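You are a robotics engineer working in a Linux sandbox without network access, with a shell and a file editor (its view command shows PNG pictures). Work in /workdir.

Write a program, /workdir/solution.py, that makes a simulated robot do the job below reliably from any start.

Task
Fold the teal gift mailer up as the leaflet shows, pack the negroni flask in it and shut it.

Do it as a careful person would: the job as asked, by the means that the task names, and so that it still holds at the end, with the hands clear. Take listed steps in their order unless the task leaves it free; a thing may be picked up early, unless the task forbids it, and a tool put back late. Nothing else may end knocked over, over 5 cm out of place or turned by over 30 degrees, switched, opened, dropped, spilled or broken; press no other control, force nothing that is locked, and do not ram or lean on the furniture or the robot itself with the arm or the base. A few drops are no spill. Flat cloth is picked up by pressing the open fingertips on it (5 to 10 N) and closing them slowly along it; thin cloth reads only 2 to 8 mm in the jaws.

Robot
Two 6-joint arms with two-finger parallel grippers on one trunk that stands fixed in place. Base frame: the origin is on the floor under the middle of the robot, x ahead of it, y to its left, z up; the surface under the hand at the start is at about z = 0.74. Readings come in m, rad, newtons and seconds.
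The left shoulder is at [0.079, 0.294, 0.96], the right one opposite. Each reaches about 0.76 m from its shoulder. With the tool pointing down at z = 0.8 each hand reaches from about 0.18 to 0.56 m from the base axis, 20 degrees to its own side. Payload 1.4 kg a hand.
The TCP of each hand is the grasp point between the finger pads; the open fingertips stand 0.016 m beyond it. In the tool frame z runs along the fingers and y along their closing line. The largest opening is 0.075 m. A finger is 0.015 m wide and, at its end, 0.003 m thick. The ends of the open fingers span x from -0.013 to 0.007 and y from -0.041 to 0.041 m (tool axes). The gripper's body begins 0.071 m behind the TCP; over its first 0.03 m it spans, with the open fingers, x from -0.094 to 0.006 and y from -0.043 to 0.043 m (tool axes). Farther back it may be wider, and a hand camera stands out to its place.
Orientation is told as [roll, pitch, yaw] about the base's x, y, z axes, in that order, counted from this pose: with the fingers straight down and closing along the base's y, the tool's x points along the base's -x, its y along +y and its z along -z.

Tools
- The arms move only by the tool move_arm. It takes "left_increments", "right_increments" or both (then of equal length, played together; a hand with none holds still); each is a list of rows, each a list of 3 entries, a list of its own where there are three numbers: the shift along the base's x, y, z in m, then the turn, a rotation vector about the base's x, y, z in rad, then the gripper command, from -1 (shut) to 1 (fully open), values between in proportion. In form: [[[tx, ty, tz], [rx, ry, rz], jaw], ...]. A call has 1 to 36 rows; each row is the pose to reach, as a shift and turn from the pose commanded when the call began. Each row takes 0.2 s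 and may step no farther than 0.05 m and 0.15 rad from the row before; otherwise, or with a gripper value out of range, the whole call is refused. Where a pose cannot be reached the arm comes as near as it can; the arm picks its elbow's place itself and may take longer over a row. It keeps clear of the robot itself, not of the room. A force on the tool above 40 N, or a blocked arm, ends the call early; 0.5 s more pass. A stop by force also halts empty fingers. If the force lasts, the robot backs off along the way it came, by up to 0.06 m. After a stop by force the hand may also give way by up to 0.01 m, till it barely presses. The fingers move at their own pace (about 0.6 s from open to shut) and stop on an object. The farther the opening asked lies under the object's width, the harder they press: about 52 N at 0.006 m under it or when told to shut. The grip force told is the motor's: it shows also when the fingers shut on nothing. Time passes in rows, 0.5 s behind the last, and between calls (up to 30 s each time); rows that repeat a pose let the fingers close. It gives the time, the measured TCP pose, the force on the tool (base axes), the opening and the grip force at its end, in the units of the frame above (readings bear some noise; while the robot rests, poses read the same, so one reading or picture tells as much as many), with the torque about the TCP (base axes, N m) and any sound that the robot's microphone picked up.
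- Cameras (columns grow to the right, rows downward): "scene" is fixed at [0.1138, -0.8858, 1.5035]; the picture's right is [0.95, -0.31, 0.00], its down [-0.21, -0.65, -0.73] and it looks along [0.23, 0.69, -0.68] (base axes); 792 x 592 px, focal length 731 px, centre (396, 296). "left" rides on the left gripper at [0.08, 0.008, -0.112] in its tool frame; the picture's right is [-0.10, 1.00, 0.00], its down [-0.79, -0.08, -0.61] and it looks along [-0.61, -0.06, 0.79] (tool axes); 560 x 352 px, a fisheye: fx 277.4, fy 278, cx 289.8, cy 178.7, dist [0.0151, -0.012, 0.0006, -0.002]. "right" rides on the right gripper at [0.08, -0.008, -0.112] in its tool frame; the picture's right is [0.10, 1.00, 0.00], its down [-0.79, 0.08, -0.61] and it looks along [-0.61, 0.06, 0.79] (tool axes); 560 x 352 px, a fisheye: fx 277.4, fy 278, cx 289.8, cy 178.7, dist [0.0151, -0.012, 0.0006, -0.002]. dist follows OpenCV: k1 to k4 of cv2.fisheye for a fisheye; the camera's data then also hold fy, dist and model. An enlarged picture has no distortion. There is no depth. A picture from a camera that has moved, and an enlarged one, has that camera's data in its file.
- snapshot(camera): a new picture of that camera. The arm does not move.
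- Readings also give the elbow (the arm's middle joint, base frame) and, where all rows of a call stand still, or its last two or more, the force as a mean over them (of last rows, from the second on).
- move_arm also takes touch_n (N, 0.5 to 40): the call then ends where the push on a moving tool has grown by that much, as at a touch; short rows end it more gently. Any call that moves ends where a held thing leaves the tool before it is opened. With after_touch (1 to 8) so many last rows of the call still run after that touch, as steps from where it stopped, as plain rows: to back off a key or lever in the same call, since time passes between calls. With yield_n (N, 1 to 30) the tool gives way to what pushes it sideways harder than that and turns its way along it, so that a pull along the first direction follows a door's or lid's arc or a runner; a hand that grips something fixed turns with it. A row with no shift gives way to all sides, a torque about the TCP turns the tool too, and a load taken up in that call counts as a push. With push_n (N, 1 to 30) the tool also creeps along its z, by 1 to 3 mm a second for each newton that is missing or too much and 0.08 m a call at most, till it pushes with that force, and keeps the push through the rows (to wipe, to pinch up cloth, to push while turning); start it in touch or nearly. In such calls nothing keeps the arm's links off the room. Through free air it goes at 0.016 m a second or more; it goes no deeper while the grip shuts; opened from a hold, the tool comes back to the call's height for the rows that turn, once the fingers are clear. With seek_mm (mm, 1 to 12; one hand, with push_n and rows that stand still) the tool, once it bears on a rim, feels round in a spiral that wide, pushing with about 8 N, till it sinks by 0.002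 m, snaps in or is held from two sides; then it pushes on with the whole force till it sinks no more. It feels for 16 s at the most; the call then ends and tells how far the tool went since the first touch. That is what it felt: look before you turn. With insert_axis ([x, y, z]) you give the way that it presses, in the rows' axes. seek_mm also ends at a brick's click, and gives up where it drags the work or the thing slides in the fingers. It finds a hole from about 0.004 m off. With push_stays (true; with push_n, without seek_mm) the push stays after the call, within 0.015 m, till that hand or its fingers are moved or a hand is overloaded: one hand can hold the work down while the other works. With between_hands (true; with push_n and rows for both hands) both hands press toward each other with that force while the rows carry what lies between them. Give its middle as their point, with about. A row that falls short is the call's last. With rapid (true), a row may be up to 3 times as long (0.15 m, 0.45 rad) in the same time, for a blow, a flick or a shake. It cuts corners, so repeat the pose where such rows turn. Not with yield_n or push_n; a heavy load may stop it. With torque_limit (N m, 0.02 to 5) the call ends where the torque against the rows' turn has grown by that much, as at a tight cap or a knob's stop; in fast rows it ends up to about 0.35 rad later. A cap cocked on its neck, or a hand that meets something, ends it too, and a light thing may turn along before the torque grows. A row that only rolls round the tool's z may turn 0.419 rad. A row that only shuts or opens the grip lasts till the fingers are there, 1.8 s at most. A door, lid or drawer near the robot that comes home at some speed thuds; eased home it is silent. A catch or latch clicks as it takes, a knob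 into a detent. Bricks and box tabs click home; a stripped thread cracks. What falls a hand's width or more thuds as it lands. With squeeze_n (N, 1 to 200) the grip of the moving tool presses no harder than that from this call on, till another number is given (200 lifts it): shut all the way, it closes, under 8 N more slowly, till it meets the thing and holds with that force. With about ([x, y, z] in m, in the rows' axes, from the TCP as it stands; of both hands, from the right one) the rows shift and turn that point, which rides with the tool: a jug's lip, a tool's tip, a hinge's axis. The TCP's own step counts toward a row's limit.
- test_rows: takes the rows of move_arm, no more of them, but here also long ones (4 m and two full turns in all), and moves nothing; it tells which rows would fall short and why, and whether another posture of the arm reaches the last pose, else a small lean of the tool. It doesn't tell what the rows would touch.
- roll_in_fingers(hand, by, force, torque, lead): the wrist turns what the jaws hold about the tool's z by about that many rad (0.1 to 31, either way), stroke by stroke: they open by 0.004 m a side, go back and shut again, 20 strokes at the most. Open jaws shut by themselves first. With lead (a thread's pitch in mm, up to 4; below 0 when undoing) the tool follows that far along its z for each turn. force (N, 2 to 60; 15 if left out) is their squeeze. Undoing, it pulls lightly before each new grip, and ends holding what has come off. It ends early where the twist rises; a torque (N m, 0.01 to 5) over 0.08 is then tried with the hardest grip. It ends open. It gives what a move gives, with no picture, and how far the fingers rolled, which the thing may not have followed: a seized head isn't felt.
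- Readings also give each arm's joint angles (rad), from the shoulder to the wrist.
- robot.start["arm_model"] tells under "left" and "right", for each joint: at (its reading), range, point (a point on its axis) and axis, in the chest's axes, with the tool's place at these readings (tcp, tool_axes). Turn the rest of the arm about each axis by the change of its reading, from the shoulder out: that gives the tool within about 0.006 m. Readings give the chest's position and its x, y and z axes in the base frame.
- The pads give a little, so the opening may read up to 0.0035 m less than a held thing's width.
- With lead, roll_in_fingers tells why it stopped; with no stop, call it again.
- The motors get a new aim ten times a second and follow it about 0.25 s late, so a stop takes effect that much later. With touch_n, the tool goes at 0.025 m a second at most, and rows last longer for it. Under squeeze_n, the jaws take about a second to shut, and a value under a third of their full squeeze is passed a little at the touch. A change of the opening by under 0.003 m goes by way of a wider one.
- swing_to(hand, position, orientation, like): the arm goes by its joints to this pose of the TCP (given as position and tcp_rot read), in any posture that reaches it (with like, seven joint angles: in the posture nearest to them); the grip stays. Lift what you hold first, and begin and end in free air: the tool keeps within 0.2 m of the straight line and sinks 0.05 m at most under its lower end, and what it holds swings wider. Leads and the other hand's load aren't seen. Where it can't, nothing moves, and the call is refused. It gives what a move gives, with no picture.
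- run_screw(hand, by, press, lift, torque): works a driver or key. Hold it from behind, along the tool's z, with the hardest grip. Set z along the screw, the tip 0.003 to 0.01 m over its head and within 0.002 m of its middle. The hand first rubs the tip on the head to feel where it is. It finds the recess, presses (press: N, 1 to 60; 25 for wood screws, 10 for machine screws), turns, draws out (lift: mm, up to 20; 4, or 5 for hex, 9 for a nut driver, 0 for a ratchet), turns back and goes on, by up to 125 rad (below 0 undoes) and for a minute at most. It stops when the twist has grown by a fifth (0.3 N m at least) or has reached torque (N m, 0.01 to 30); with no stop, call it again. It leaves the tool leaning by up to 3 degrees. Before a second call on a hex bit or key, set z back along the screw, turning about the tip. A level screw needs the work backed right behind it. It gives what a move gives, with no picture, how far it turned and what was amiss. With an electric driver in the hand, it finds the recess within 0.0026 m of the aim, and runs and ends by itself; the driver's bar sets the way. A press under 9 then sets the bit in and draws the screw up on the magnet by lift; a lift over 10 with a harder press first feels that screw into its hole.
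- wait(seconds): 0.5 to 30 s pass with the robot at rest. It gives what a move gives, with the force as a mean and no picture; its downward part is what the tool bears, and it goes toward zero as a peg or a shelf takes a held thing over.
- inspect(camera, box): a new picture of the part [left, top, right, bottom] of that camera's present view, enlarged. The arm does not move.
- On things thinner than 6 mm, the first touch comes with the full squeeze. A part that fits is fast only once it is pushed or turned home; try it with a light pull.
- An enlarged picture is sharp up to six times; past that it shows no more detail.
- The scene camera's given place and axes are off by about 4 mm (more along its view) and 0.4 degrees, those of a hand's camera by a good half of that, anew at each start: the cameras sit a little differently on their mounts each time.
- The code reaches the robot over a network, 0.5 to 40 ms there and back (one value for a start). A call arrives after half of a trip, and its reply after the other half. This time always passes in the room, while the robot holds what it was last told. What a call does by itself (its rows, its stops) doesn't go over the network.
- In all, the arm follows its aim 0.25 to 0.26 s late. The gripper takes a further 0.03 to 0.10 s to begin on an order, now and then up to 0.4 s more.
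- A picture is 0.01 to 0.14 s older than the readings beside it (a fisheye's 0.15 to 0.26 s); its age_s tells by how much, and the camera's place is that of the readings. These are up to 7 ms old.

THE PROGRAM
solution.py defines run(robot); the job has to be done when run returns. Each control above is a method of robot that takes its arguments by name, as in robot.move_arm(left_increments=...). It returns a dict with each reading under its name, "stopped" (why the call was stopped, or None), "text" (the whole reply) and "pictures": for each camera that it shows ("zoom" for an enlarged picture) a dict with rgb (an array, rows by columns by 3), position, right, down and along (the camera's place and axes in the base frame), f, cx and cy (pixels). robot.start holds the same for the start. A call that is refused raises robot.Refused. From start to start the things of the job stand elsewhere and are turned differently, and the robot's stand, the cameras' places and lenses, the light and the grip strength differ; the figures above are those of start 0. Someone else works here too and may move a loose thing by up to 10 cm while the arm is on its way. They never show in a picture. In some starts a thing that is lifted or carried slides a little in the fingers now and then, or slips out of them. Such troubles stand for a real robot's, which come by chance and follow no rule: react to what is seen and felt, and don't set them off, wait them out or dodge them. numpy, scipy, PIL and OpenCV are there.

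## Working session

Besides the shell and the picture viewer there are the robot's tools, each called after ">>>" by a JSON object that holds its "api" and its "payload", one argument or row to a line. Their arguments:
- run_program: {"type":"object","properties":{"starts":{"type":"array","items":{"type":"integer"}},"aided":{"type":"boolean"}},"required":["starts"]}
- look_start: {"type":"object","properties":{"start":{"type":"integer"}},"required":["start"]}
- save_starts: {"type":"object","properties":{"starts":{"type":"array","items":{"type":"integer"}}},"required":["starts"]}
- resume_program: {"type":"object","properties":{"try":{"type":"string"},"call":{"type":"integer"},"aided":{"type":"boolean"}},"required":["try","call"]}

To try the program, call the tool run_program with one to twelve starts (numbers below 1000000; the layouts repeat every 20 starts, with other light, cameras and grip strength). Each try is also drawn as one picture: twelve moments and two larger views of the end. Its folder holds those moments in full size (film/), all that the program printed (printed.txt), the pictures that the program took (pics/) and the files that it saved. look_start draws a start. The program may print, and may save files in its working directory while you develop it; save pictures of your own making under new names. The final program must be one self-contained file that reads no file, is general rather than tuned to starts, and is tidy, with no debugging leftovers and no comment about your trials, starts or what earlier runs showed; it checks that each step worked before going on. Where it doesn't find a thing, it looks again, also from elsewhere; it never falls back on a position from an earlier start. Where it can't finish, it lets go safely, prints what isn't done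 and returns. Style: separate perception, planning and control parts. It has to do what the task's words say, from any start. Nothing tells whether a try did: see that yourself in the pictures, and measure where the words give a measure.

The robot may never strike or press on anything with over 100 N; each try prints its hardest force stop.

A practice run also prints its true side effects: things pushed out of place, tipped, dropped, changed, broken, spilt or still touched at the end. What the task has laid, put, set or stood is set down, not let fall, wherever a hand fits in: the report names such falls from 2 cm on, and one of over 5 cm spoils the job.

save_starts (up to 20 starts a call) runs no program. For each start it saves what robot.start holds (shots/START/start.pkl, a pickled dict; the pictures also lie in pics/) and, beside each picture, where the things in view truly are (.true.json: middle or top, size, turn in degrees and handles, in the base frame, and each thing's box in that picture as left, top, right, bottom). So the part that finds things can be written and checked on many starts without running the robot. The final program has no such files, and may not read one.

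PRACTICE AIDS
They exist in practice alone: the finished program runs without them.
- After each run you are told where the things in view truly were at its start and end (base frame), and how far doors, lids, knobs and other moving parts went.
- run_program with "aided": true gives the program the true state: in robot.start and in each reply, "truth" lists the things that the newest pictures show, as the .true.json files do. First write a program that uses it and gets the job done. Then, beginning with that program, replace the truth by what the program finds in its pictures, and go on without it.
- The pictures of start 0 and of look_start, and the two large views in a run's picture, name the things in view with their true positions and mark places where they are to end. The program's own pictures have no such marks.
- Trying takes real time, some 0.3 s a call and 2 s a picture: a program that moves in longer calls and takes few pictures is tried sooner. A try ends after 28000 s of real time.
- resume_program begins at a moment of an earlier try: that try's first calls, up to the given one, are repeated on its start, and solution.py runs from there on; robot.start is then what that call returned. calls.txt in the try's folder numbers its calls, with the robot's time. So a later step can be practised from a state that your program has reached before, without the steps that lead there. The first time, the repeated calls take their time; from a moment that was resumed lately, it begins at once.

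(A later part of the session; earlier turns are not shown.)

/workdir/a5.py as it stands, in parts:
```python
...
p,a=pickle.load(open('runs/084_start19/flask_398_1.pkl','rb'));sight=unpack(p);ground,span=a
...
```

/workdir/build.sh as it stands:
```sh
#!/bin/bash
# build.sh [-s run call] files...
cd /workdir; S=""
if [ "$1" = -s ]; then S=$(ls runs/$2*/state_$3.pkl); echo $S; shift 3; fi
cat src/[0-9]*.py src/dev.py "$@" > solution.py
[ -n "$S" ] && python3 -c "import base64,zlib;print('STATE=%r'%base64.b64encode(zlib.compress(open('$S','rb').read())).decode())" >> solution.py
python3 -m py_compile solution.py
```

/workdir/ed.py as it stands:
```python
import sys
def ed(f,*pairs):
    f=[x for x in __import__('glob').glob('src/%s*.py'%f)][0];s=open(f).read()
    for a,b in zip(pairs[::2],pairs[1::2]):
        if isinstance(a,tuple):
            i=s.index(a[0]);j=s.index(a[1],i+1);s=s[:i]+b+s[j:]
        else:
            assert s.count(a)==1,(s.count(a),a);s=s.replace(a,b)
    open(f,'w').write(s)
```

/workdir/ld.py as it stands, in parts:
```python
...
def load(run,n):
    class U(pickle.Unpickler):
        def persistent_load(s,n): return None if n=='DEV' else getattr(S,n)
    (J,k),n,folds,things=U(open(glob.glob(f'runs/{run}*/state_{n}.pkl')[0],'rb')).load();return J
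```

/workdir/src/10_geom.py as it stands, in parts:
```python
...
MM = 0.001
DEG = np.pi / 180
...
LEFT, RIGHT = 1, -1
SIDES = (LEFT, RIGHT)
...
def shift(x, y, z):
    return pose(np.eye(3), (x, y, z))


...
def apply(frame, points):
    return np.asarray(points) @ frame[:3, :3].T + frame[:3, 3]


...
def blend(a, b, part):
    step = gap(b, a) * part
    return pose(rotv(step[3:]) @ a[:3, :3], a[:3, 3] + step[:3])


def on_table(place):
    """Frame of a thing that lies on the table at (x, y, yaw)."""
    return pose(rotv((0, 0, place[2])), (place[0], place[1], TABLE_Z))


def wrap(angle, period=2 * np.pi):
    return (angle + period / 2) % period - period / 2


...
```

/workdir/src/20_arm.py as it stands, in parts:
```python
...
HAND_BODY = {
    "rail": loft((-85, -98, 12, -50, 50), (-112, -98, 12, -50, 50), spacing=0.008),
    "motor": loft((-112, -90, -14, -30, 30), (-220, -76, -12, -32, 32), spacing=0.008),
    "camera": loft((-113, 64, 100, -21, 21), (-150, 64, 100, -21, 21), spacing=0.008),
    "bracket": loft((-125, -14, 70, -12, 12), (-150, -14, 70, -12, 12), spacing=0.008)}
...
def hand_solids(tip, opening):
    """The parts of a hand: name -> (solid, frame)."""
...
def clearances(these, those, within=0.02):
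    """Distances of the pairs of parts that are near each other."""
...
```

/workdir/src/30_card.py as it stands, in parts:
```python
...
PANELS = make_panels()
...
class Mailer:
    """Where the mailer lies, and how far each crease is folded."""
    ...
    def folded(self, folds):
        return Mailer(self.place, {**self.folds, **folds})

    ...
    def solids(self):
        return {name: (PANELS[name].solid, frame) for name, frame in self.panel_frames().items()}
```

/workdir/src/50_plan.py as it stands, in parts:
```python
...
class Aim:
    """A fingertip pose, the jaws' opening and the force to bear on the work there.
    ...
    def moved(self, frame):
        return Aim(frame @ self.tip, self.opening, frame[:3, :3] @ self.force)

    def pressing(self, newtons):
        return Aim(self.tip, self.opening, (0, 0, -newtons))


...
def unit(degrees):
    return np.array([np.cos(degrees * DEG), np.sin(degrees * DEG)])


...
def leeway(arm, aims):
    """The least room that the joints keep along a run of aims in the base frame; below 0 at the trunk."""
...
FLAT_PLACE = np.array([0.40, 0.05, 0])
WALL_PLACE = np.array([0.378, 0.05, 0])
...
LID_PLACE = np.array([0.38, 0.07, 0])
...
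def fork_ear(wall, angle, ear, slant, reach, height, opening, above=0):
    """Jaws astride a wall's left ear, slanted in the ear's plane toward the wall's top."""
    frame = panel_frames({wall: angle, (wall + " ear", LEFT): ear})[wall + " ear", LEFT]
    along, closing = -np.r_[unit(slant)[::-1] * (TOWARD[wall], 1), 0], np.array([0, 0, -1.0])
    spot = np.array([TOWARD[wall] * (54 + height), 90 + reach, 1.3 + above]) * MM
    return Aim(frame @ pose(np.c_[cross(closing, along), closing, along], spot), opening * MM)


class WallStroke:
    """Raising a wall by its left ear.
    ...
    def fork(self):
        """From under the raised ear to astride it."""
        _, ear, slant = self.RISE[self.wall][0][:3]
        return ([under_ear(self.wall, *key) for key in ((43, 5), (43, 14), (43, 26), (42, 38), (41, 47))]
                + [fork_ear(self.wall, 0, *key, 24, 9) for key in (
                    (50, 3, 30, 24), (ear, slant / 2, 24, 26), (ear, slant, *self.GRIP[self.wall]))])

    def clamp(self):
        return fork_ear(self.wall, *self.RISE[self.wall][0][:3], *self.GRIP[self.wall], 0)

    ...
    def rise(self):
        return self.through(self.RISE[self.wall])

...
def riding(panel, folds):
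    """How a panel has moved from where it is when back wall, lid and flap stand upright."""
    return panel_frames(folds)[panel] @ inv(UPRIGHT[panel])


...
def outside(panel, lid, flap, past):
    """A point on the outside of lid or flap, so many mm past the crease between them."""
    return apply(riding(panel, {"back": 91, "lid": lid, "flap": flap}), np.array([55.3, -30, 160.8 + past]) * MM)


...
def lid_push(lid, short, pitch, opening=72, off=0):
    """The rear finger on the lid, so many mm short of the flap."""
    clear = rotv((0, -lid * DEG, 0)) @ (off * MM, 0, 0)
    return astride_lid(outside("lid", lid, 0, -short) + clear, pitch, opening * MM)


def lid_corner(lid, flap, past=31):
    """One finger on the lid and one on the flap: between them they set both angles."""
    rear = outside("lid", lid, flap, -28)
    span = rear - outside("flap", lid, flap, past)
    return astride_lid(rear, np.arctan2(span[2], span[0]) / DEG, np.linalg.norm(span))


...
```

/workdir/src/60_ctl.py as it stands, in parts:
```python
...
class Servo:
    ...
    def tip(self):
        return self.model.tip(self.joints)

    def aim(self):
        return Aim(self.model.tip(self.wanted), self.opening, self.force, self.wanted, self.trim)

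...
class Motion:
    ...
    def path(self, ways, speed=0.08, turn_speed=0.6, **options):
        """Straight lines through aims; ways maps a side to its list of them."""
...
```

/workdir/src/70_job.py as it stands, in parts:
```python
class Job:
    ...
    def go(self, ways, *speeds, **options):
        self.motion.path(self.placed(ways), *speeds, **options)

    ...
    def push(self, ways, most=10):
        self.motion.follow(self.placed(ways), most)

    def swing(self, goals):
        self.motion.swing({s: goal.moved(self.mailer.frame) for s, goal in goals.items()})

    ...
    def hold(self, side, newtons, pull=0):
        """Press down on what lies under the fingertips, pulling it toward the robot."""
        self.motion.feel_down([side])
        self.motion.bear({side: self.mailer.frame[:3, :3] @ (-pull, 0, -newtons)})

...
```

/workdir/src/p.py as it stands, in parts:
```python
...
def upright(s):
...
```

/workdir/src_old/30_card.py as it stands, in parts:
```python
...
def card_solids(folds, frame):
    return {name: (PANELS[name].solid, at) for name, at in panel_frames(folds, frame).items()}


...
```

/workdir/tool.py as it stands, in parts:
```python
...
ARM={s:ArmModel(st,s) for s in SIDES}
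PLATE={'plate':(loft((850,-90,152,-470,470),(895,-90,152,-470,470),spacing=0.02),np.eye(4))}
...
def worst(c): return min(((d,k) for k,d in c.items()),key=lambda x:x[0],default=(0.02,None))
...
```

```bash
cd /workdir; cat tool.py; cat dry.py | head -70; grep -n "def hand_solids" -A22 src/*.py | cut -d- -f3- | head -40; grep -n "def clearances" -A16 src/[0-9]*.py | cut -d- -f3-
```

```text
import glob
for _f in sorted(glob.glob('src/[1-6]*.py')): exec(open(_f).read())
import itertools
np.set_printoptions(precision=1,suppress=True,linewidth=200)
st=pickle.load(open('shots/0/start.pkl','rb'))
ARM={s:ArmModel(st,s) for s in SIDES}
PLATE={'plate':(loft((850,-90,152,-470,470),(895,-90,152,-470,470),spacing=0.02),np.eye(4))}
def leaflet(k):
    a,b=pickle.load(open('/workdir/lay.pkl','rb'))[k][:2];t=(b-a)/np.linalg.norm(b-a);n=np.array([-t[1],t[0],0])
    a=b-t*max(.42,np.linalg.norm(b-a))
    return Solid([p+o for p in(a,b) for o in(0*n,.2*n,.1*n+[0,0,.28])],0.02),np.eye(4)
LEAF={('leaf',k):leaflet(k) for k in (0,5,6,14,17)}
_ball=np.array([v for v in itertools.product((-1,0,1),repeat=3) if any(v)],float);BALL=Solid(_ball/np.linalg.norm(_ball,axis=1)[:,None]*.04,1)
def arm_solids(model,q,opening):
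    H=hand_solids(model.tip(q),opening);p=model.chain(q)[2]
    for i,c in enumerate([p[4],p[3],(p[3]+p[4])/2,.8*p[3]+.2*p[2],.6*p[3]+.4*p[2]]): H['wrist',i]=(BALL,shift(*c))
    return H
def low(H): return min(apply(at,so.corners)[:,2].min()-TABLE_Z+(0.006 if k[0]=='finger' and k[-1]==0 else 0) for k,(so,at) in H.items())
def worst(c): return min(((d,k) for k,d in c.items()),key=lambda x:x[0],default=(0.02,None))
def probe(B,s,tip,o=0,folds=(),skip=lambda a,b:False,other=None,seed=None):
    q=ARM[s].solve(B@tip,seed);r=ARM[s].room(q)
    if r<0: return dict(room=(r*.1,None))
    H=arm_solids(ARM[s],q,o*MM);out=dict(room=(r*.1,q),table=(low(H),None),plate=worst(clearances(H,PLATE)))
    if s<0: out['leaf']=worst(clearances(H,LEAF))
    if other: out['other']=worst(clearances(H,other))
    if folds: out['card']=min((worst({k:d for k,d in clearances(H,card_solids(f,B)).items() if not skip(*k)}) for f in folds),key=lambda x:x[0])
    return out
def score(p): return min(v[0] for v in p.values())*1000
def say(p): return ' '.join(f"{k}={v[0]*1000:.0f}"+(f"{v[1]}" if k in('card','other') else '') for k,v in p.items() if v[0]<.0199).replace("'",'')
def T(s,u,v,z,yaw=0,back=0,out=0): return pose(attitude(s,yaw,back,out),np.array([u,s*v,z])*MM)

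def sweep(B,s,keys,folds,panel,n=3,other=None,o=0,step=1):
    f=dict(folds);q=None
    for a,b in zip(keys[:1]+keys,keys):
        W={}
        for k in np.linspace(a,b,n+1)[1:]:
            t=T(s,*k[:6]);o=k[6] if len(k)>6 else 0;H=hand_solids(B@t,o*MM)
            for _ in range(60):
                c=clearances(H,{panel:card_solids(f,B)[panel]},0.0)
                if not c: break
                f[panel]=f.get(panel,0)+step;last=worst(c)[1][0]
            p=probe(B,s,t,o,[f],lambda a,b:b==panel,other,q);q=p['room'][1]
            for kk,v in p.items():
                if v[0]<W.get(kk,(9,))[0]: W[kk]=v
        print(np.array(b).round().astype(int),'->',f.get(panel,0),say(W))
    return f
def held(B,s,*k,o=0): return arm_solids(ARM[s],ARM[s].solve(B@T(s,*k)),o*MM)
def best(fn,x0,sd,n=150,seed=0):
    """random search; fn(x) -> list of probes"""
    rng=np.random.default_rng(seed);x=np.array(x0,float);sd=np.array(sd,float)
    def val(x):
        v=np.array([d[0] for p in fn(x) for d in p.values()])*1000
        return -3*np.log(np.exp(-np.clip(v,-60,20)/3).sum())
    b=val(x)
    for i in range(n):
        y=x+sd*rng.normal(size=len(x))*(1-.8*i/n)*(rng.random(len(x))<.7);c=val(y)
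        if c>b: x,b=y,c
    print(x.round(),'|',' | '.join(say(p) for p in fn(x)));return x
import solution as S, os, sys, json, glob
from solution import *
import tool as TL
k=int(sys.argv[1]);first,last=(int(sys.argv[2]),int(sys.argv[3])) if len(sys.argv)>2 else (0,99)
st=pickle.load(open(f'shots/{k}/start.pkl','rb'));T={}
for f in glob.glob(f'shots/{k}/pics/*.true.json'):
    j=json.load(open(f));T.update({t['name']:t for t in (j if isinstance(j,list) else j['things'])})
m=T['teal gift mailer'];m=np.r_[m['centre'][:2],(m['yaw']+90)*DEG];f=T['negroni flask'];F=[on_table((*f['centre'][:2],(f['yaw']+90)*DEG))@shift(-.014,0,0)]
LEAF={'leaf':TL.leaflet(k)} if last<4 else TL.LEAF
LOW=[];YM={}
def play(self,rows,**kw):
    count=max(len(a) for a in rows.values());worst={};stack=[f for f in traceback.extract_stack() if 'solution' in f.filename];names=[f.name for f in stack]
    free=set(names)&{'swing','travel','lift'};cs=J.mailer.folded(W if 'survey' in names and 'carry' not in names and 'raise_side' not in names else {}).solids();R.n+=1;R.t+=count*.2+.5
    for i in range(count):
        for s,a in rows.items():
            a=a[min(i,len(a)-1)];v=self.servos[s]
            if np.abs(a.joints-v.joints).max()>.4: worst['jump',s]=-np.abs(a.joints-v.joints).max()
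            v.joints=v.wanted=v.sent=a.joints;v.opening=v.read_opening=a.opening;v.force=a.force
            r=min(v.model.room(a.joints),161*DEG-a.joints[2])
            if r<0.05: worst['room',s,int(a.joints[2]>158*DEG)]=min(worst.get(('room',s,int(a.joints[2]>158*DEG)),1),r/10)
        H={s:TL.arm_solids(v.model,v.joints,v.opening) for s,v in self.servos.items()}
        c=clearances(H[1],H[-1],0.012);c.update({'WW':min(clearances(*[{k:x for k,x in H[d].items() if k[0]=='wrist'} for d in SIDES],0.07).values(),default=1)});c={k:d for k,d in c.items() if d<.05}
        if 2<step<11:
            for so,at in H[1].values(): p=apply(at,so.points);LOW.append(p[p[:,2]<TABLE_Z+.042]);YM[step]=max(YM.get(step,0),round(p[:,1].max(),3))
        for s in rows:
            v=self.servos[s];c.update(clearances(hand_solids(v.model.read_tcp(v.joints)@TIP,v.opening),TL.PLATE,0.022))
            if s<0: c.update(clearances(H[s],LEAF,0.012))
            if free: c.update({((s,k[0]),k[1]):d for k,d in clearances(H[s],cs,0.004).items() if k[1]!='floor'})
            for k,(so,at) in H[s].items():
                z=apply(at,so.corners)[:,2].min()-TABLE_Z
                if z<(-0.008 if k[-1]==0 else 0.005): c[k,'table']=z
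        for k,d in c.items(): worst[k]=min(worst.get(k,1),d)
    if worst and step>=first: print(step,R.n,[f.line[:60] for f in stack if f.name not in('play','path','swing','go','follow','push','travel','lift')][-1],str([(k,round(float(d)*1000)) for k,d in sorted(worst.items(),key=lambda x:x[1])[:2]]).replace("'",''))
class R:
    start=st;Refused=KeyError;n=0;t=0
    def __getattr__(s,n): return lambda **k:dict(st,text='')
J=Job(R());_s=[J.sight(J.motion.view(d,st)) for d in(0,1,-1)];TB=Table(_s[1:],Mailer(m),F[0])
Motion.play=play;Job.look=lambda s,*a:[None];Job.sight=lambda s,v:type('x',(),dict(view=type('v',(),dict(side=0))));Job.sight_blank=Job.check_pinch=lambda *a:None;Job.holds_flask=Job.flask_inside=lambda *a:True
Job.look=lambda s,*a:[s.sight(0)];Calibration.solve=lambda s:20;Servo.learn=lambda s:0
S.find_blank=lambda s:m if step<1 else J.mailer.place
S.find_flask=lambda s,*a:a[0] if a else F[0]
def sfd(s,o,f=Job.set_flask_down): t=s.servos[1].tip();F[0]=on_table((*t[:2,3],np.arctan2(t[1,0],t[0,0])+np.pi*(GR[0][0,0]<0)));return f(s,o)
def tf(s,p,f=Job.take_flask): r=f(s,p);GR[0]=r[0];print('  take pitch %.0f roll %.0f'%(np.arcsin(r[0][2,0])/DEG,np.arcsin(r[0][2,1])/DEG));return r
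def cx(s,f=Job.coax_flask): f(s);F[0]=s.flask;print('  coax')
GR=[0];Job.set_flask_down,Job.take_flask,Job.coax_flask=sfd,tf,cx;S.Table=lambda *a:TB
MailerFit.find=lambda s,g,d:(g[0] if len(g)<2 or d==['front'] else g[1],1);W={};fold0=Job.fold
def fold(s,action,wanted,*a,**k):
    global W
    W=wanted;fold0(s,action,wanted,*a,**k);W={}
def retreat(s): raise SystemExit(traceback.format_exc()[-700:])
Job.fold=fold;Job.retreat=retreat;lock=Job.latch_side
def lk(s,side): lock(s,side);s.motion.clicks=1
Job.latch_side=lk
def ps(s,side,f=Job.pinch_side):
    try: f(s,side)
    except Failed: pass
Job.pinch_side=ps
def fd(s,sides,*a,**k): s.path({d:[Aim(shift(0,0,-.008 if len(sides)<2 else -.012)@s.servos[d].aim().tip,s.servos[d].opening)] for d in sides})
Motion.feel_down=fd
J=Job(R())
if os.environ.get('COR'):
    for d,c in pickle.load(open('cors.pkl','rb'))[os.environ['COR']].items(): J.arms[d].correction=c
for step,(name,fn,a) in enumerate(J.steps()):
    if step>last: break
    pass
    fn(*a)
print('dry done',k,R.n,round(R.t),J.site/MM,F[0][:2,3]/MM,round(np.arctan2(F[0][1,0],F[0][0,0])/DEG),[(round(np.arctan2(e[1],e[0])/DEG),round(e[2]/MM)) for e in TB.edges])

if len(sys.argv)>4: pickle.dump(np.vstack(LOW),open('low.pkl','wb'));print(YM)
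src/20_arm.py:163:def hand_solids(tip, opening):
    """The parts of a hand: name -> (solid, frame)."""
    parts = {name: (solid, tip) for name, solid in HAND_BODY.items()}
    for s in SIDES:
        for i, solid in enumerate(FINGER[s]):
            parts["finger", s, i] = (solid, tip @ shift(0, s * opening / 2, 0))
    return parts


def clearances(these, those, within=0.02):
    """Distances of the pairs of parts that are near each other."""
    found = {}
    for name, (a, at_a) in these.items():
        middle, back = apply(at_a, a.middle), inv(at_a)
        for other, (b, at_b) in those.items():
            if np.linalg.norm(middle - apply(at_b, b.middle)) < a.radius + b.radius + within:
                b_in_a = back @ at_b
                distance = min(a.distance(apply(b_in_a, b.points)).min(),
                               b.distance(apply(inv(b_in_a), a.points)).min())
                if distance < within:
                    found[name, other] = distance
    return found

src/20_arm.py:172:def clearances(these, those, within=0.02):
    """Distances of the pairs of parts that are near each other."""
    found = {}
    for name, (a, at_a) in these.items():
        middle, back = apply(at_a, a.middle), inv(at_a)
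        for other, (b, at_b) in those.items():
            if np.linalg.norm(middle - apply(at_b, b.middle)) < a.radius + b.radius + within:
                b_in_a = back @ at_b
                distance = min(a.distance(apply(b_in_a, b.points)).min(),
                               b.distance(apply(inv(b_in_a), a.points)).min())
                if distance < within:
                    found[name, other] = distance
    return found
```

```bash
cd /workdir; awk '/#### step 1 /{f=1} /#### step 2/{f=0} f' runs/086_start27/dev.txt | grep -E "flask [-0-9]|FAIL"; grep -E "flask" runs/086_start27/printed.txt | head -3 | cut -c1-200; ./build.sh; python3 dry.py 7 11 11 | tail -8; sed -n 46,50p runs/086_start28/calls.txt | cut -c1-200; python3 - <<'E'
import pickle,glob,numpy as np
a=[x for f in glob.glob('runs/086_*/fc.pkl') for x in pickle.load(open(f,'rb'))]
f=np.array([np.linalg.norm(x[2]) for x in a]);A=np.array([np.linalg.norm(x[0][:3]) for x in a])*1000;B=np.array([np.linalg.norm(x[1][:3]) for x in a])*1000
for lo,hi in((0,4),(4,8),(8,15),(15,40)):
    m=(f>lo)&(f<hi);print(lo,m.sum(),np.percentile(A[m],[50,90]).round(1),np.percentile(B[m],[50,90]).round(1))
E
```

```text
## flask 1 (296,307,41.5)
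## flask 1 (305,440,-0.0)
  take pitch 0 roll 0
  coax
  coax
  take pitch -20 roll 0
dry done 7 265 449 [ 0. -0.  0.] [378.3  84.5] -93 [(-176, -173)]
46 52.4 s move_arm
47 53.8 s move_arm
48 57.5 s move_arm
49 57.5 s snapshot
0 1255 [ 5.1 10.7] [3.3 5.8]
4 531 [ 9.2 16.5] [ 3.9 12.7]
8 313 [ 5.8 11.6] [14.3 24.1]
15 103 [ 5.4 10.1] [18.2 28. ]
```

View /workdir/runs/086_start28/film.png

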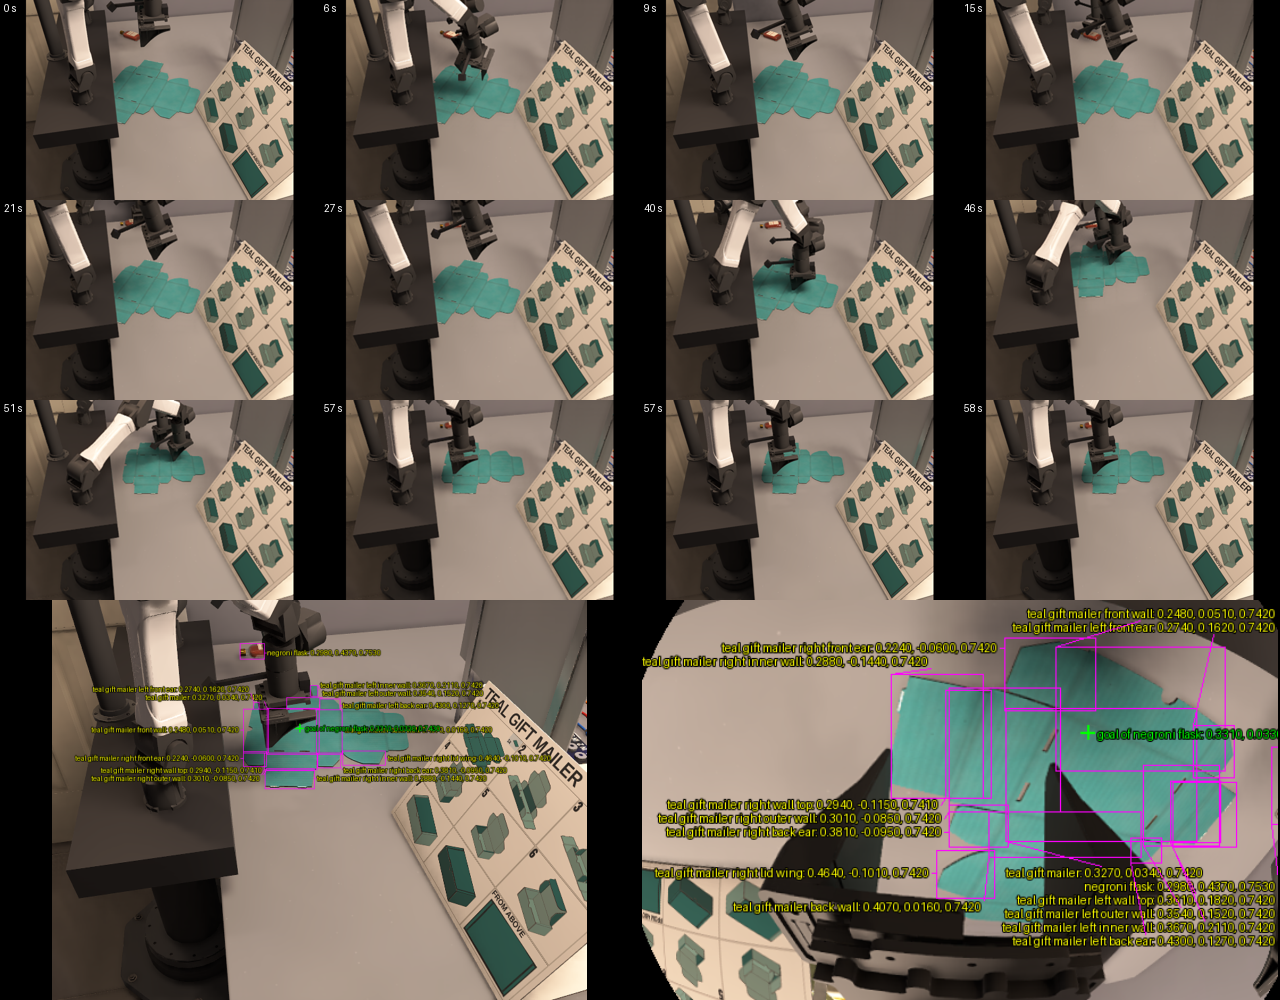

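```bash
cd /workdir; awk '/#### step 11/{f=1} /#### step 12/{f=0} f' runs/086_start39/dev.txt | sed -n 8,24p | cut -c1-160; grep -E "!!|flask [0-9]" runs/086_start27/dev.txt | tail -12 | cut -c1-170; ls runs/086_start27/pics | tail -8; python3 - <<'E'
import glob
from PIL import Image
fs=[sorted(glob.glob('runs/086_start27/pics/*scene.png'))[-1],sorted(glob.glob('shots/19/pics/*scene.png'))[-1]]
ims=[Image.open(f).crop((50,0,650,300)) for f in fs]
for k in (27,39):
    L=sorted(glob.glob(f'runs/086_start{k}/pics/*left.png'));ims.append(Image.open(L[3]))
m=Image.new('RGB',(1200,660))
for i,im in enumerate(ims): m.paste(im,(600*(i%2),300*(i//2)))
m.save('pics/m.png')
E
grep -n "class Table" -A48 src/45_find.py | cut -d- -f2-
```

```text
370 swing>swing  l[-70,255,149] e[0,-0,-1] F[1,-1,-2] o74.9 r[-70,255,149] e[-0,0,-1] F[3,0,1] o74.9 |  (390,35,0.0) 
371 take_flask>swing  l[189,264,79] e[-2,-0,-1] F[-4,0,1] o74.9 |  (390,35,0.0) 
## flask 1 (639,295,179.1)
373 take_flask  l[243,260,41] e[-1,-0,-0] F[-6,-0,0] o74.9 |  (390,35,0.0) 
374 take_flask  l[243,261,16] e[-1,0,0] F[-0,-1,2] o74.9 |  (390,35,0.0) 
375 take_flask  l[246,260,7] e[1,-0,1] F[-7,-0,4] o56.6 |  (390,35,0.0) 
376 lay_flask_in  l[-27,206,19] e[-2,1,-1] F[3,1,-3] o56.6 |  (390,35,0.0) 
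## flask 1 (368,237,104.1)
378 lay_flask_in  l[-6,-14,21] e[-5,0,-1] F[0,-0,0] o56.6 |  (387,35,1.0) 
379 lay_flask_in>set_flask_down>feel_down  l[-0,-17,19] e[1,-2,1] F[-2,2,0] o56.6 |  (387,35,1.0) 
  !! 380 move_arm ['the left forearm leant on something, up to 5 N']
380 lay_flask_in>set_flask_down>feel_down  l[4,-19,18] e[6,-5,3] F[-3,1,1] o56.6 |  (388,35,1.0) tilt2
  !! 381 move_arm ['the left forearm leant on something, up to 6 N']
381 lay_flask_in>set_flask_down>feel_down  l[5,-20,16] e[7,-6,4] F[-1,1,2] o56.6 |  (388,35,1.0) 
  !! 382 move_arm ['the left forearm leant on something, up to 6 N']
382 lay_flask_in>set_flask_down>feel_down  l[5,-20,14] e[7,-5,5] F[-2,1,10] o56.6 | lid=-3.7 (387,35,1.0) 
383 lay_flask_in>set_flask_down  l[6,-21,55] e[1,-1,0] F[0,-1,-2] o65.5 | back=88 lid=-1.1 front=87 (391,36,0.0) 
## flask 0 (286,302,43.6)
## flask 1 (296,307,41.5)
## flask 1 (305,440,-0.0)
  !! 323 move_arm ['heard: click, click']
  !! 374 move_arm ['heard: click, click']
  !! 396 move_arm ['the left forearm leant on something, up to 11 N', 'stopped in row 4 (left hand): the arm was blocked (hand on something outside); the commanded pose i
  !! 397 move_arm ['the left forearm leant on something, up to 14 N']
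## flask 1 None
  !! 411 move_arm ['the left forearm leant on something, up to 16 N', 'stopped in row 4 (left hand): the arm was blocked (hand on something outside); the commanded pose i
  !! 412 move_arm ['the left forearm leant on something, up to 9 N']
## flask 1 None
## flask 1 None
463_right.json
463_right.png
479_left.json
479_left.png
480_right.json
480_right.png
481_scene.json
481_scene.png
114:class Table:
    """The table's edges: the long straight lines that are seen round blank and flask."""

    def __init__(self, sights, mailer, flask):
        grid = Grid((0.17, 0.75), (-0.3, 0.68), 0.003)
        things = np.array([mailer.place[:2], flask[:2, 3]])
        covered = np.zeros(grid.shape, np.uint8)
        for outline in [apply(mailer.frame, panel.border) for panel in PANELS.values()] + [apply(flask, FLASK_OUTLINE)]:
            cv2.fillPoly(covered, [grid.cells(outline)], 1)
        uncovered = cv2.dilate(covered, np.ones((13, 13))) == 0
        points, slope = [], []
        for sight in sights:
            pixels = sight.from_above(grid, shift(0, 0, TABLE_Z))
            seen = (cv2.erode(np.uint8(sight.sees(pixels)), np.ones((5, 5))) > 0) & uncovered
            light = cv2.GaussianBlur(np.log(sight.view.rgb.mean(2) + 20), (0, 0), 1)
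            light = cv2.GaussianBlur(cv2.remap(light, pixels, None, cv2.INTER_LINEAR), (0, 0), 1.2)
            fine = np.dstack(np.gradient(light)[::-1])
            rough = cv2.GaussianBlur(fine.clip(-0.02, 0.02), (0, 0), 5)
            points.append(grid.points[seen.ravel(), :2] - things[0])
            slope.append(np.where(fine * (fine - rough) > 0, fine - rough, 0)[seen])
        points, slope, lines = np.vstack(points), np.vstack(slope), []
        for angle in np.arange(20, 250, 0.5) * DEG:
            out = np.array([np.cos(angle), np.sin(angle)])
            across, along = slope @ out, np.abs(slope @ (out[1], -out[0]))
            lane = np.int32(points @ out / grid.step).clip(0)
            seen = np.bincount(lane)
            steps = np.abs(np.bincount(lane, np.sign(across) * (np.abs(across) > 0.0025 + 1.5 * along)))
            reaches = np.arange(len(seen)) * grid.step + things[0] @ out
            clear = (steps > 0.5 * seen) & (steps > 0.12 / grid.step) & (reaches > (things @ out).max() + 0.03)
            if clear.any():
                lines.append((steps[clear].max(), np.r_[out, reaches[clear].min()]))
        lines = [line for _, line in sorted(lines, key=lambda found: -found[0])]
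        self.edges = lines[:1] + [line for line in lines if abs(line[:2] @ lines[0][:2]) < 0.12][:1]

    def within(self, points):
        """How far the outermost of these points lies within the edges."""
        return min([(edge[2] - points[:, :2] @ edge[:2]).min() for edge in self.edges], default=1.0)


class MailerFit:
    """Finds the place and the folds of the partly folded mailer in the hands' views."""

    def __init__(self, sights):
        self.sights = sights

    def coverage(self, mailer):
        """Teal pixels within the mailer's outline, less the others there."""
        frames = mailer.panel_frames()
        points = np.vstack([apply(frames[name], panel.border) for name, panel in PANELS.items()])
```

View /workdir/pics/m.png

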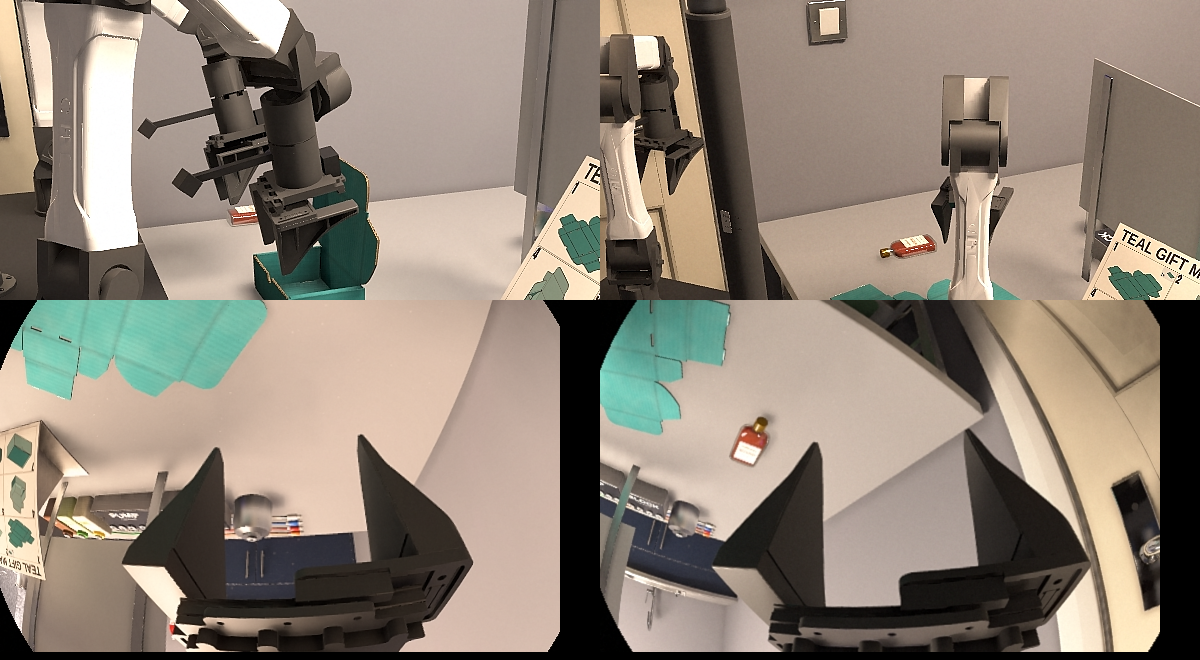

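```bash
cd /workdir; cat > t6.py <<'E'
from tool import *
print({k:(p.outline.min(0)/MM,p.outline.max(0)/MM) for k,p in PANELS.items() if k in('flap','front','lid',('wing',1))})
for name,grip,s0,s1 in(('old',(14,27),20,20),('new',(13.5,29),10,12),('mix',(13.5,29),10,20),('mid',(14,28),15,20)):
    WallStroke.GRIP['front']=grip;R=WallStroke.RISE['front'];R[0]=(0,50,s0,22,0);R[1]=(50,42,s1,14,0)
    m=Mailer(FLAT_PLACE);w=WallStroke('front',m,WALL_PLACE)
    A=w.fork()[-3:]+[w.clamp()]+w.rise()
    print(name,[round(min(apply(m.frame@a.tip,p.corners)[:,0].min() for p in HAND_BODY.values())*1000) for a in A])
    print('   ',[round(min(apply(f,s.corners)[:,2].min() for n,(s,f) in hand_solids(a.tip,a.opening).items() if n[-1]!=0)*1000) for a in A])
    print('   ',[round(worst(clearances(hand_solids(m.frame@a.tip,0),PLATE,.06))[0]*1000) for a in A])
def front(a,lid):
    H={k:v for k,v in hand_solids(a.tip,a.opening).items() if k[0]=='finger'}
    return round(worst(clearances(H,{'f':card_solids({'front':87},np.eye(4))['front']}))[0]*1000)
def show(L):
    for a,b in zip(L,L[1:]): print((b.tip[:3,3]/MM).round(),round(b.opening/MM),[(apply(b.tip,(0,s*b.opening/2,0))[[0,2]]/MM).round() for s in(1,-1)],[front(Aim(blend(a.tip,b.tip,p),a.opening+p*(b.opening-a.opening)),0) for p in(.25,.5,.75,1)],round(leeway(ARM[1],[b.moved(on_table(LID_PLACE))]),2))
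show([lid_corner(*k) for k in((58,116),(63,114),(69,111),(75,107,28),(79,100,21))]+[lid_push(82, 25, 28, 46), lid_push(85, 22, 14, 60), lid_push(88, 22, 10)])
print()
show([lid_corner(*k) for k in((58,116),(63,114),(69,111,28),(74,107,21))]+[lid_push(77,26,17,37),lid_push(81, 24, 6, 52), lid_push(85, 22, 5, 66), lid_push(88, 22, 10)])
E
python3 t6.py
```

```text
{'front': (array([-109.6,  -90.8]), array([-54. ,  90.8])), 'lid': (array([109. , -83.3]), array([215. ,  83.3])), 'flap': (array([213.5, -78.1]), array([264.7,  78.1])), ('wing', 1): (array([113.,  82.]), array([209.3, 129. ]))}
old [214, 195, 174, 174, 194, 219, 243, 269, 285, 302, 302, 296, 293, 288, 282, 277, 286, 290, 295, 301]
    [37, 32, 22, 24, 32, 32, 21, 13, 13, 13, 13, 13, 13, 13, 27, 34, 31, 29, 26, 17]
    [59, 38, 18, 18, 36, 53, 20, 20, 20, 20, 20, 20, 20, 20, 20, 20, 20, 20, 20, 20]
new [214, 207, 192, 192, 215, 236, 259, 284, 295, 307, 303, 296, 293, 288, 282, 277, 286, 290, 295, 301]
    [37, 32, 23, 25, 30, 24, 13, 13, 13, 13, 13, 13, 13, 13, 27, 34, 31, 29, 26, 17]
    [59, 52, 35, 35, 56, 20, 20, 20, 20, 20, 20, 20, 20, 20, 20, 20, 20, 20, 20, 20]
mix [214, 207, 192, 192, 210, 228, 247, 269, 285, 302, 302, 296, 293, 288, 282, 277, 286, 290, 295, 301]
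    [37, 32, 23, 25, 31, 30, 17, 13, 13, 13, 13, 13, 13, 13, 27, 34, 31, 29, 26, 17]
    [59, 52, 35, 35, 50, 20, 20, 20, 20, 20, 20, 20, 20, 20, 20, 20, 20, 20, 20, 20]
mid [214, 201, 183, 183, 202, 224, 245, 269, 285, 302, 302, 296, 293, 288, 282, 277, 286, 290, 295, 301]
    [37, 32, 23, 25, 32, 31, 19, 13, 13, 13, 13, 13, 13, 13, 27, 34, 31, 29, 26, 17]
    [59, 45, 27, 27, 43, 20, 20, 20, 20, 20, 20, 20, 20, 20, 20, 20, 20, 20, 20, 20]Traceback (most recent call last):
  File "/workdir/t6.py", line 15, in <module>
    show([lid_corner(*k) for k in((58,116),(63,114),(69,111),(75,107,28),(79,100,21))]+[lid_push(82, 25, 28, 46), lid_push(85, 22, 14, 60), lid_push(88, 22, 10)])
    ~~~~^^^^^^^^^^^^^^^^^^^^^^^^^^^^^^^^^^^^^^^^^^^^^^^^^^^^^^^^^^^^^^^^^^^^^^^^^^^^^^^^^^^^^^^^^^^^^^^^^^^^^^^^^^^^^^^^^^^^^^^^^^^^^^^^^^^^^^^^^^^^^^^^^^^^^^^^^^
  File "/workdir/t6.py", line 14, in show
    for a,b in zip(L,L[1:]): print((b.tip[:3,3]/MM).round(),round(b.opening/MM),[(apply(b.tip,(0,s*b.opening/2,0))[[0,2]]/MM).round() for s in(1,-1)],[front(Aim(blend(a.tip,b.tip,p),a.opening+p*(b.opening-a.opening)),0) for p in(.25,.5,.75,1)],round(leeway(ARM[1],[b.moved(on_table(LID_PLACE))]),2))
                                                                                                                                                       ~~~~~^^^^^^^^^^^^^^^^^^^^^^^^^^^^^^^^^^^^^^^^^^^^^^^^^^^^^^^^^^^^^^^
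  File "/workdir/t6.py", line 12, in front
    return round(worst(clearances(H,{'f':card_solids({'front':87},np.eye(4))['front']}))[0]*1000)
                                         ^^^^^^^^^^^
NameError: name 'card_solids' is not defined. Did you mean: 'hand_solids'?
```

```bash
cd /workdir; cat > t6.py <<'E'
from tool import *
import copy
C=pickle.load(open('cors.pkl','rb'));AR=[]
for k in C:
    a=copy.deepcopy(ARM[1]);a.correction=C[k][1];AR.append(a)
for name,keys in(('old',[(0, 50, 20, 22, 0), (50, 42, 20, 14, 0), (95, 10, 20, 2, 0), (95, 5, 68, -10, 0),(130, 0, 68, -25, 0)]),
  ('b',[(0, 50, 14, 22, 0), (50, 42, 26, 14, 0), (92, 10, 28, 2, 0), (95, 3, 68, -10, 0),(130, -2, 68, -25, 0)]),
  ('c',[(0, 50, 14, 22, 0), (50, 42, 24, 4, 0), (95, 10, 25, -4, 0), (95, 3, 68, -14, 0),(130, -2, 68, -25, 0)]),):
    WallStroke.GRIP['front']=(14,28);WallStroke.RISE['front']=keys
    m=Mailer(FLAT_PLACE);w=WallStroke('front',m,WALL_PLACE)
    A=[w.clamp()]+w.rise();K=[keys[0]]+[k for a,b in zip(keys,keys[1:]) for k in np.linspace(a,b,5)[1:]]
    print(name,'lift',[round((a.tip[2,3]-fork_ear('front',*k[:3],*(w.GRIP['front']+12*unit(keys[0][2])-12*unit(k[2])),0).tip[2,3])*1000) for a,k in zip(A,K)])
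    print('   room',[round(min(leeway(r,[a.moved(m.frame)]) for r in AR)/DEG) for a in A])
def front(a,lid):
    H={k:v for k,v in hand_solids(a.tip,a.opening).items() if k[0]=='finger'};m=Mailer((0,0,0)).folded({'front':87})
    H={k:(s,m.frame@f) for k,(s,f) in H.items()}
    return round(worst(clearances(H,{'f':m.solids()['front']}))[0]*1000)
def show(L):
    for a,b in zip(L,L[1:]): print((b.tip[:3,3]/MM).round(),round(b.opening/MM),[(apply(b.tip,(0,s*b.opening/2,0))[[0,2]]/MM).round() for s in(1,-1)],[front(Aim(blend(a.tip,b.tip,p),a.opening+p*(b.opening-a.opening)),0) for p in(.25,.5,.75,1)],round(leeway(ARM[1],[b.moved(on_table(LID_PLACE))]),2))
show([lid_corner(*k) for k in((58,116),(63,114),(69,111),(75,107,28),(79,100,21))]+[lid_push(82, 25, 28, 46), lid_push(85, 22, 14, 60), lid_push(88, 22, 10)])
print()
show([lid_corner(*k) for k in((58,116),(63,114),(69,111,27),(73,107,21))]+[lid_push(76,26,17,37),lid_push(80, 24, 6, 52), lid_push(85, 22, 5, 66), lid_push(88, 22, 10)])
for l,f in((47,110),(53,116),(58,116),(63,114),(69,111),(73,107)): print(l,f,outside('flap',l,f,51)/MM)
E
python3 t6.py
```

```text
old lift [0, 0, 0, 0, 8, 28, 42, 47, 53, 30, 7, 0, 0, 0, 0, 0, 0]
   room [6, 17, 28, 40, 39, 32, 26, 24, 21, 30, 33, 28, 20, 20, 19, 19, 18]
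b lift [0, 0, 0, 0, 0, 16, 29, 35, 36, 18, 0, 0, 0, 0, 0, 0, 0]
   room [12, 21, 29, 37, 42, 36, 32, 29, 27, 34, 30, 26, 18, 18, 17, 16, 16]
c lift [0, 0, 0, 0, 1, 21, 34, 40, 45, 24, 3, 0, 0, 0, 0, 0, 0]
   room [12, 21, 29, 37, 41, 35, 31, 27, 25, 33, 31, 26, 18, 18, 17, 16, 16]
[-31. -30.  84.] 34 [array([-17.,  93.]), array([-45.,  74.])] [17, 15, 13, 11] 0.18
[-34. -30.  75.] 36 [array([-20.,  86.]), array([-48.,  63.])] [10, 8, 7, 5] 0.12
[-36. -30.  67.] 35 [array([-23.,  78.]), array([-50.,  56.])] [4, 3, 1, -1] 0.11
[-38. -30.  65.] 34 [array([-24.,  73.]), array([-53.,  56.])] [-1, -1, -1, -2] 0.19
[-47. -30.  59.] 46 [array([-27.,  70.]), array([-68.,  48.])] [-1, 0, 4, 8] 0.19
[-59. -30.  59.] 60 [array([-30.,  66.]), array([-88.,  52.])] [14, 18, 20, 20] 0.33
[-65. -30.  56.] 72 [array([-30.,  62.]), array([-101.,   49.])] [20, 20, 20, 20] 0.36

[-31. -30.  84.] 34 [array([-17.,  93.]), array([-45.,  74.])] [17, 15, 13, 11] 0.18
[-34. -30.  77.] 33 [array([-20.,  86.]), array([-48.,  67.])] [10, 10, 9, 7] 0.18
[-36. -30.  74.] 32 [array([-22.,  81.]), array([-50.,  67.])] [7, 7, 6, 5] 0.25
[-42. -30.  73.] 37 [array([-24.,  78.]), array([-59.,  67.])] [4, 4, 5, 6] 0.37
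[-52. -30.  70.] 52 [array([-27.,  73.]), array([-78.,  68.])] [7, 8, 14, 19] 0.49
[-62. -30.  63.] 66 [array([-29.,  66.]), array([-95.,  61.])] [20, 20, 20, 20] 0.46
[-65. -30.  56.] 72 [array([-30.,  62.]), array([-101.,   49.])] [20, 20, 20, 20] 0.36
47 110 [-44.9 -30.   79.4]
53 116 [-41.6 -30.   67.7]
58 116 [-42.3 -30.   59.4]
63 114 [-44.  -30.   51.2]
69 111 [-45.6 -30.   41. ]
73 107 [-47.8 -30.   34.1]
```

```bash
cd /workdir; cat > e.py <<'E'
from ed import ed
ed('50','''(13.5, 29)''','''(14, 28)''',
'''[(0, 50, 10, 22, 0), (50, 42, 12, 14, 0), (95, 10, 20, 2, 0), (95, 5, 68, -10, 0),''','''[(0, 50, 14, 22, 0), (50, 42, 26, 14, 0), (92, 10, 28, 2, 0), (95, 3, 68, -10, 0),''',
'''def front_grip(''','''def ear_return():
    """A fingertip's way down behind the left front ear, out with it, and up."""
    return [aim(LEFT, u, v, z, (90, -10, 30)) for u, v, z in ((-32, 126, 80), (-32, 126, 28), (-79, 122, 28),
                                                               (-76, 122, 75))]


def front_grip(''',
'''def astride_lid(''','''def lid_lean(folds):
    """The lid's angle that would put its upper edge where it is, if the back wall stood upright."""
    u, _, z = apply(riding("lid", folds), np.array([55.3, 0, 160.8]) * MM) - outside("lid", 0, 0, -106)
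    return np.arctan2(-u, z) / DEG - 1


def astride_lid(''',
'''        x, y, _ = np.vstack([apply(on_table(place), spots) for place in (start, end)]).T
        room = min(x.min() - 0.28, y.min() + 0.22, 0.49 - x.max(), 0.03)''',
'''        x, y, _ = np.vstack([apply(on_table(place), spots) for place in (start, end)]).T
        stretch = np.hypot(x - shoulder[0], y - shoulder[1] * np.array(2 * SIDES)).max()
        room = min(x.min() - 0.28, y.min() + 0.22, 0.49 - x.max(), 0.47 - stretch, 0.03)''',
'def plan_drag(start, end):','def plan_drag(start, end, shoulder):',
'np.arange(0.3, 0.65, 0.02)','np.arange(0.34, 0.65, 0.02)',
'''    return over, way / distance * np.clip(0.36 - distance, -0.06, 0.06)''',
'''    return over, np.array([0.05, -0.01, 0]) if distance < 0.36 else -0.06 * way / distance''')
ed('60','''    def swing(self, goals):
        """Go through free air by the joints; goals maps a side to its aim."""
''','''    def swing(self, goals):
        """Go through free air by the joints; goals maps a side to its aim."""
        try:
            self.turn_joints(goals)
        except Failed:
            self.path({s: [Aim(shift(0, 0, 0.02) @ self.servos[s].tip(), self.servos[s].opening)] for s in goals})
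            self.turn_joints(goals)

    def turn_joints(self, goals):
''')
ed('70','''        most = np.array([0.1, 0.25, 0.9])
        end = start + np.clip(wrap(FLAT_PLACE + self.site - start), -most, most)
        touches, frames = plan_drag(start, end)''',
'''        way = wrap(FLAT_PLACE + self.site - start)
        most = np.array([0.1 if abs(way[0]) < 0.1 else 0.075, 0.25, 0.9])
        end = start + np.clip(way, -most, most)
        touches, frames = plan_drag(start, end, self.arms[LEFT].points[0])''',
'''            self.hold(RIGHT, 13, 4)
''','''            self.hold(RIGHT, 13, 4)
            if self.mailer.folds["front ear", LEFT] > 7:
                self.go({LEFT: ear_return()[:-1]}, 0.1)
                self.robot.wait(seconds=2)
                self.go({LEFT: ear_return()[-1:]}, 0.1)
''',
'''min(self.mailer.folds["lid"] - 6, 40), self''','''min(lid_lean(self.mailer.folds) - 1, 40), self''',
'''((5, 17, -8), (20, 17, -12), (35, 19, -16), (47, 24, -18))
                                  if key[0] > start]}, 6)''','''((-6, 17, -6), (5, 17, -8), (20, 17, -12), (35, 19, -16),
                                                             (47, 24, -18)) if key[0] > start]}, 6)''',
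'''(69, 111), (75, 107, 28), (79, 100, 21))]}, 7)
                self.push({LEFT: [lid_push(82, 25, 28, 46), lid_push(85, 22, 14, 60), lid_push(88, 22, 10),
                                  lid_push(90, 22, 10).pressing(10)]}, 7)''',
'''(69, 111, 28), (73, 107, 22))]}, 7)
                self.push({LEFT: [lid_push(76, 26, 17, 37), lid_push(80, 24, 6, 52), lid_push(85, 22, 5, 66),
                                  lid_push(88, 22, 10), lid_push(90, 22, 10).pressing(10)]}, 7)''')
E
python3 e.py; cat > src/var.py <<'E'
_run=run
def run(robot):
    k=int(abs(robot.start['left_position'][0])*1e4)%4
    WallStroke.RISE['front'][:3]=[[(0,50,14,22,0),(50,42,26,14,0),(92,10,28,2,0)],[(0,50,14,22,0),(50,42,20,14,0),(95,10,20,2,0)],[(0,50,14,22,0),(50,42,24,14,0),(90,8,45,2,0)],[(0,50,14,22,0),(45,36,22,14,0),(82,8,36,4,0)]][k]
    print('VARIANT',k);_run(robot)
E
./build.sh; (for k in 7 8 3 19 2 14; do timeout 200 python3 dry.py $k 0 11 | tail -9 | cut -c1-170; done > d1.txt &  for k in 4 18 5 12 16 9; do timeout 200 python3 dry.py $k 0 11 | tail -9| cut -c1-170; done > d2.txt; wait); cat d1.txt d2.txt | grep -vE "^(6|7|8|9|10) "
```

```text
  take pitch 0 roll 0
3 37 self.play({s: [Aim(None, goal.opening, joints=ends[s] * part [(((finger, -1, 2), (leaf, 5)), 10)]
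  coax
  take pitch -20 roll 0
dry done 7 265 450 [ 0. -0.  0.] [378.3  84.5] -93 [(-176, -173)]
2 22 self.path({s: [Aim(shift(0, 0, -behind[s][2]) @ tip, 0, pull [((camera, plate), -7)]
2 23 self.path({s: [Aim(shift(0, 0, -behind[s][2]) @ tip, 0, pull [((camera, plate), 6)]
3 41 self.play({s: [Aim(None, goal.opening, joints=ends[s] * part [(((finger, -1, 2), (leaf, 5)), 10)]
  take pitch -20 roll 0
dry done 8 263 449 [ 0. -0.  0.] [378.3  55.5] 87 [(91, 477), (175, -145)]
  take pitch 0 roll 0
3 28 self.play({s: [Aim(None, goal.opening, joints=ends[s] * part [(((finger, -1, 2), (leaf, 5)), 10)]
  take pitch -10 roll 0
dry done 3 250 433 [ 0. -0.  0.] [378.3  84.5] -91 [(176, -227), (85, 564)]
  take pitch -30 roll 0
dry done 19 261 449 [  5. -20.   0.] [383.3  35.5] 86 [(132, -118)]
2 22 self.path({s: [Aim(shift(0, 0, -behind[s][2]) @ tip, 0, pull [((camera, plate), 14)]
3 33 self.play({s: [Aim(None, goal.opening, joints=ends[s] * part [(((finger, -1, 2), (leaf, 5)), 10)]
  coax
  take pitch -20 roll 0
dry done 2 261 444 [ 0. -0.  0.] [378.3  84.5] -93 [(77, 634)]
  take pitch 0 roll 0
3 40 self.play({s: [Aim(None, goal.opening, joints=ends[s] * part [(((finger, -1, 2), (leaf, 5)), 10)]
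  coax
  take pitch -20 roll 0
dry done 14 268 454 [ 0. -0.  0.] [378.3  55.5] 87 [(84, 619)]
2 15 self.motion.feel_down(SIDES) [((camera, plate), 18)]
2 16 self.path({s: [Aim(self.servos[s].tip(), self.servos[s].open [((camera, plate), 18)]
3 33 self.play({s: [Aim(None, goal.opening, joints=ends[s] * part [(((finger, -1, 2), (leaf, 5)), 10)]
  take pitch -30 roll 0
dry done 4 255 440 [ 0. -0.  0.] [378.3  55.5] 86 [(95, 384), (-179, -247)]
  take pitch -30 roll 0
dry done 18 256 444 [ 20. -80.   0.] [398.3   4.5] -94 [(138, -200)]
  take pitch 0 roll 0
3 36 self.play({s: [Aim(None, goal.opening, joints=ends[s] * part [(((finger, -1, 2), (leaf, 5)), 10)]
  coax
  take pitch -20 roll 0
dry done 5 264 452 [ 0. -0.  0.] [378.3  84.5] -93 [(92, 546)]
0 2 self.play({s: [Aim(None, goal.opening, joints=ends[s] * part [(((finger, -1, 2), (leaf, 14)), 12)]
  take pitch 0 roll 0
3 32 self.play({s: [Aim(None, goal.opening, joints=ends[s] * part [(((finger, -1, 2), (leaf, 5)), 10)]
  take pitch -10 roll 0
dry done 12 254 440 [ 0. -0.  0.] [378.3  55.5] 89 [(176, -214), (90, 514)]
0 2 self.play({s: [Aim(None, goal.opening, joints=ends[s] * part [(((finger, -1, 3), (leaf, 14)), 4), (((finger, -1, 2), (leaf, 14)), 5)]
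  take pitch -30 roll 0
3 29 self.play({s: [Aim(None, goal.opening, joints=ends[s] * part [(((finger, -1, 2), (leaf, 5)), 10)]
  take pitch -20 roll 0
dry done 16 251 434 [ 0. -0.  0.] [378.3  55.5] 87 [(178, -274), (95, 445)]
2 21 self.path({s: [Aim(shift(0, 0, -behind[s][2]) @ tip, 0, pull [((camera, plate), 5)]
2 22 self.path({s: [Aim(shift(0, 0, -behind[s][2]) @ tip, 0, pull [((camera, plate), 17)]
3 39 self.play({s: [Aim(None, goal.opening, joints=ends[s] * part [(((finger, -1, 2), (leaf, 5)), 10)]
  take pitch -20 roll 0
dry done 9 261 446 [ 0. -0.  0.] [378.3  55.5] 87 [(85, 508)]
```

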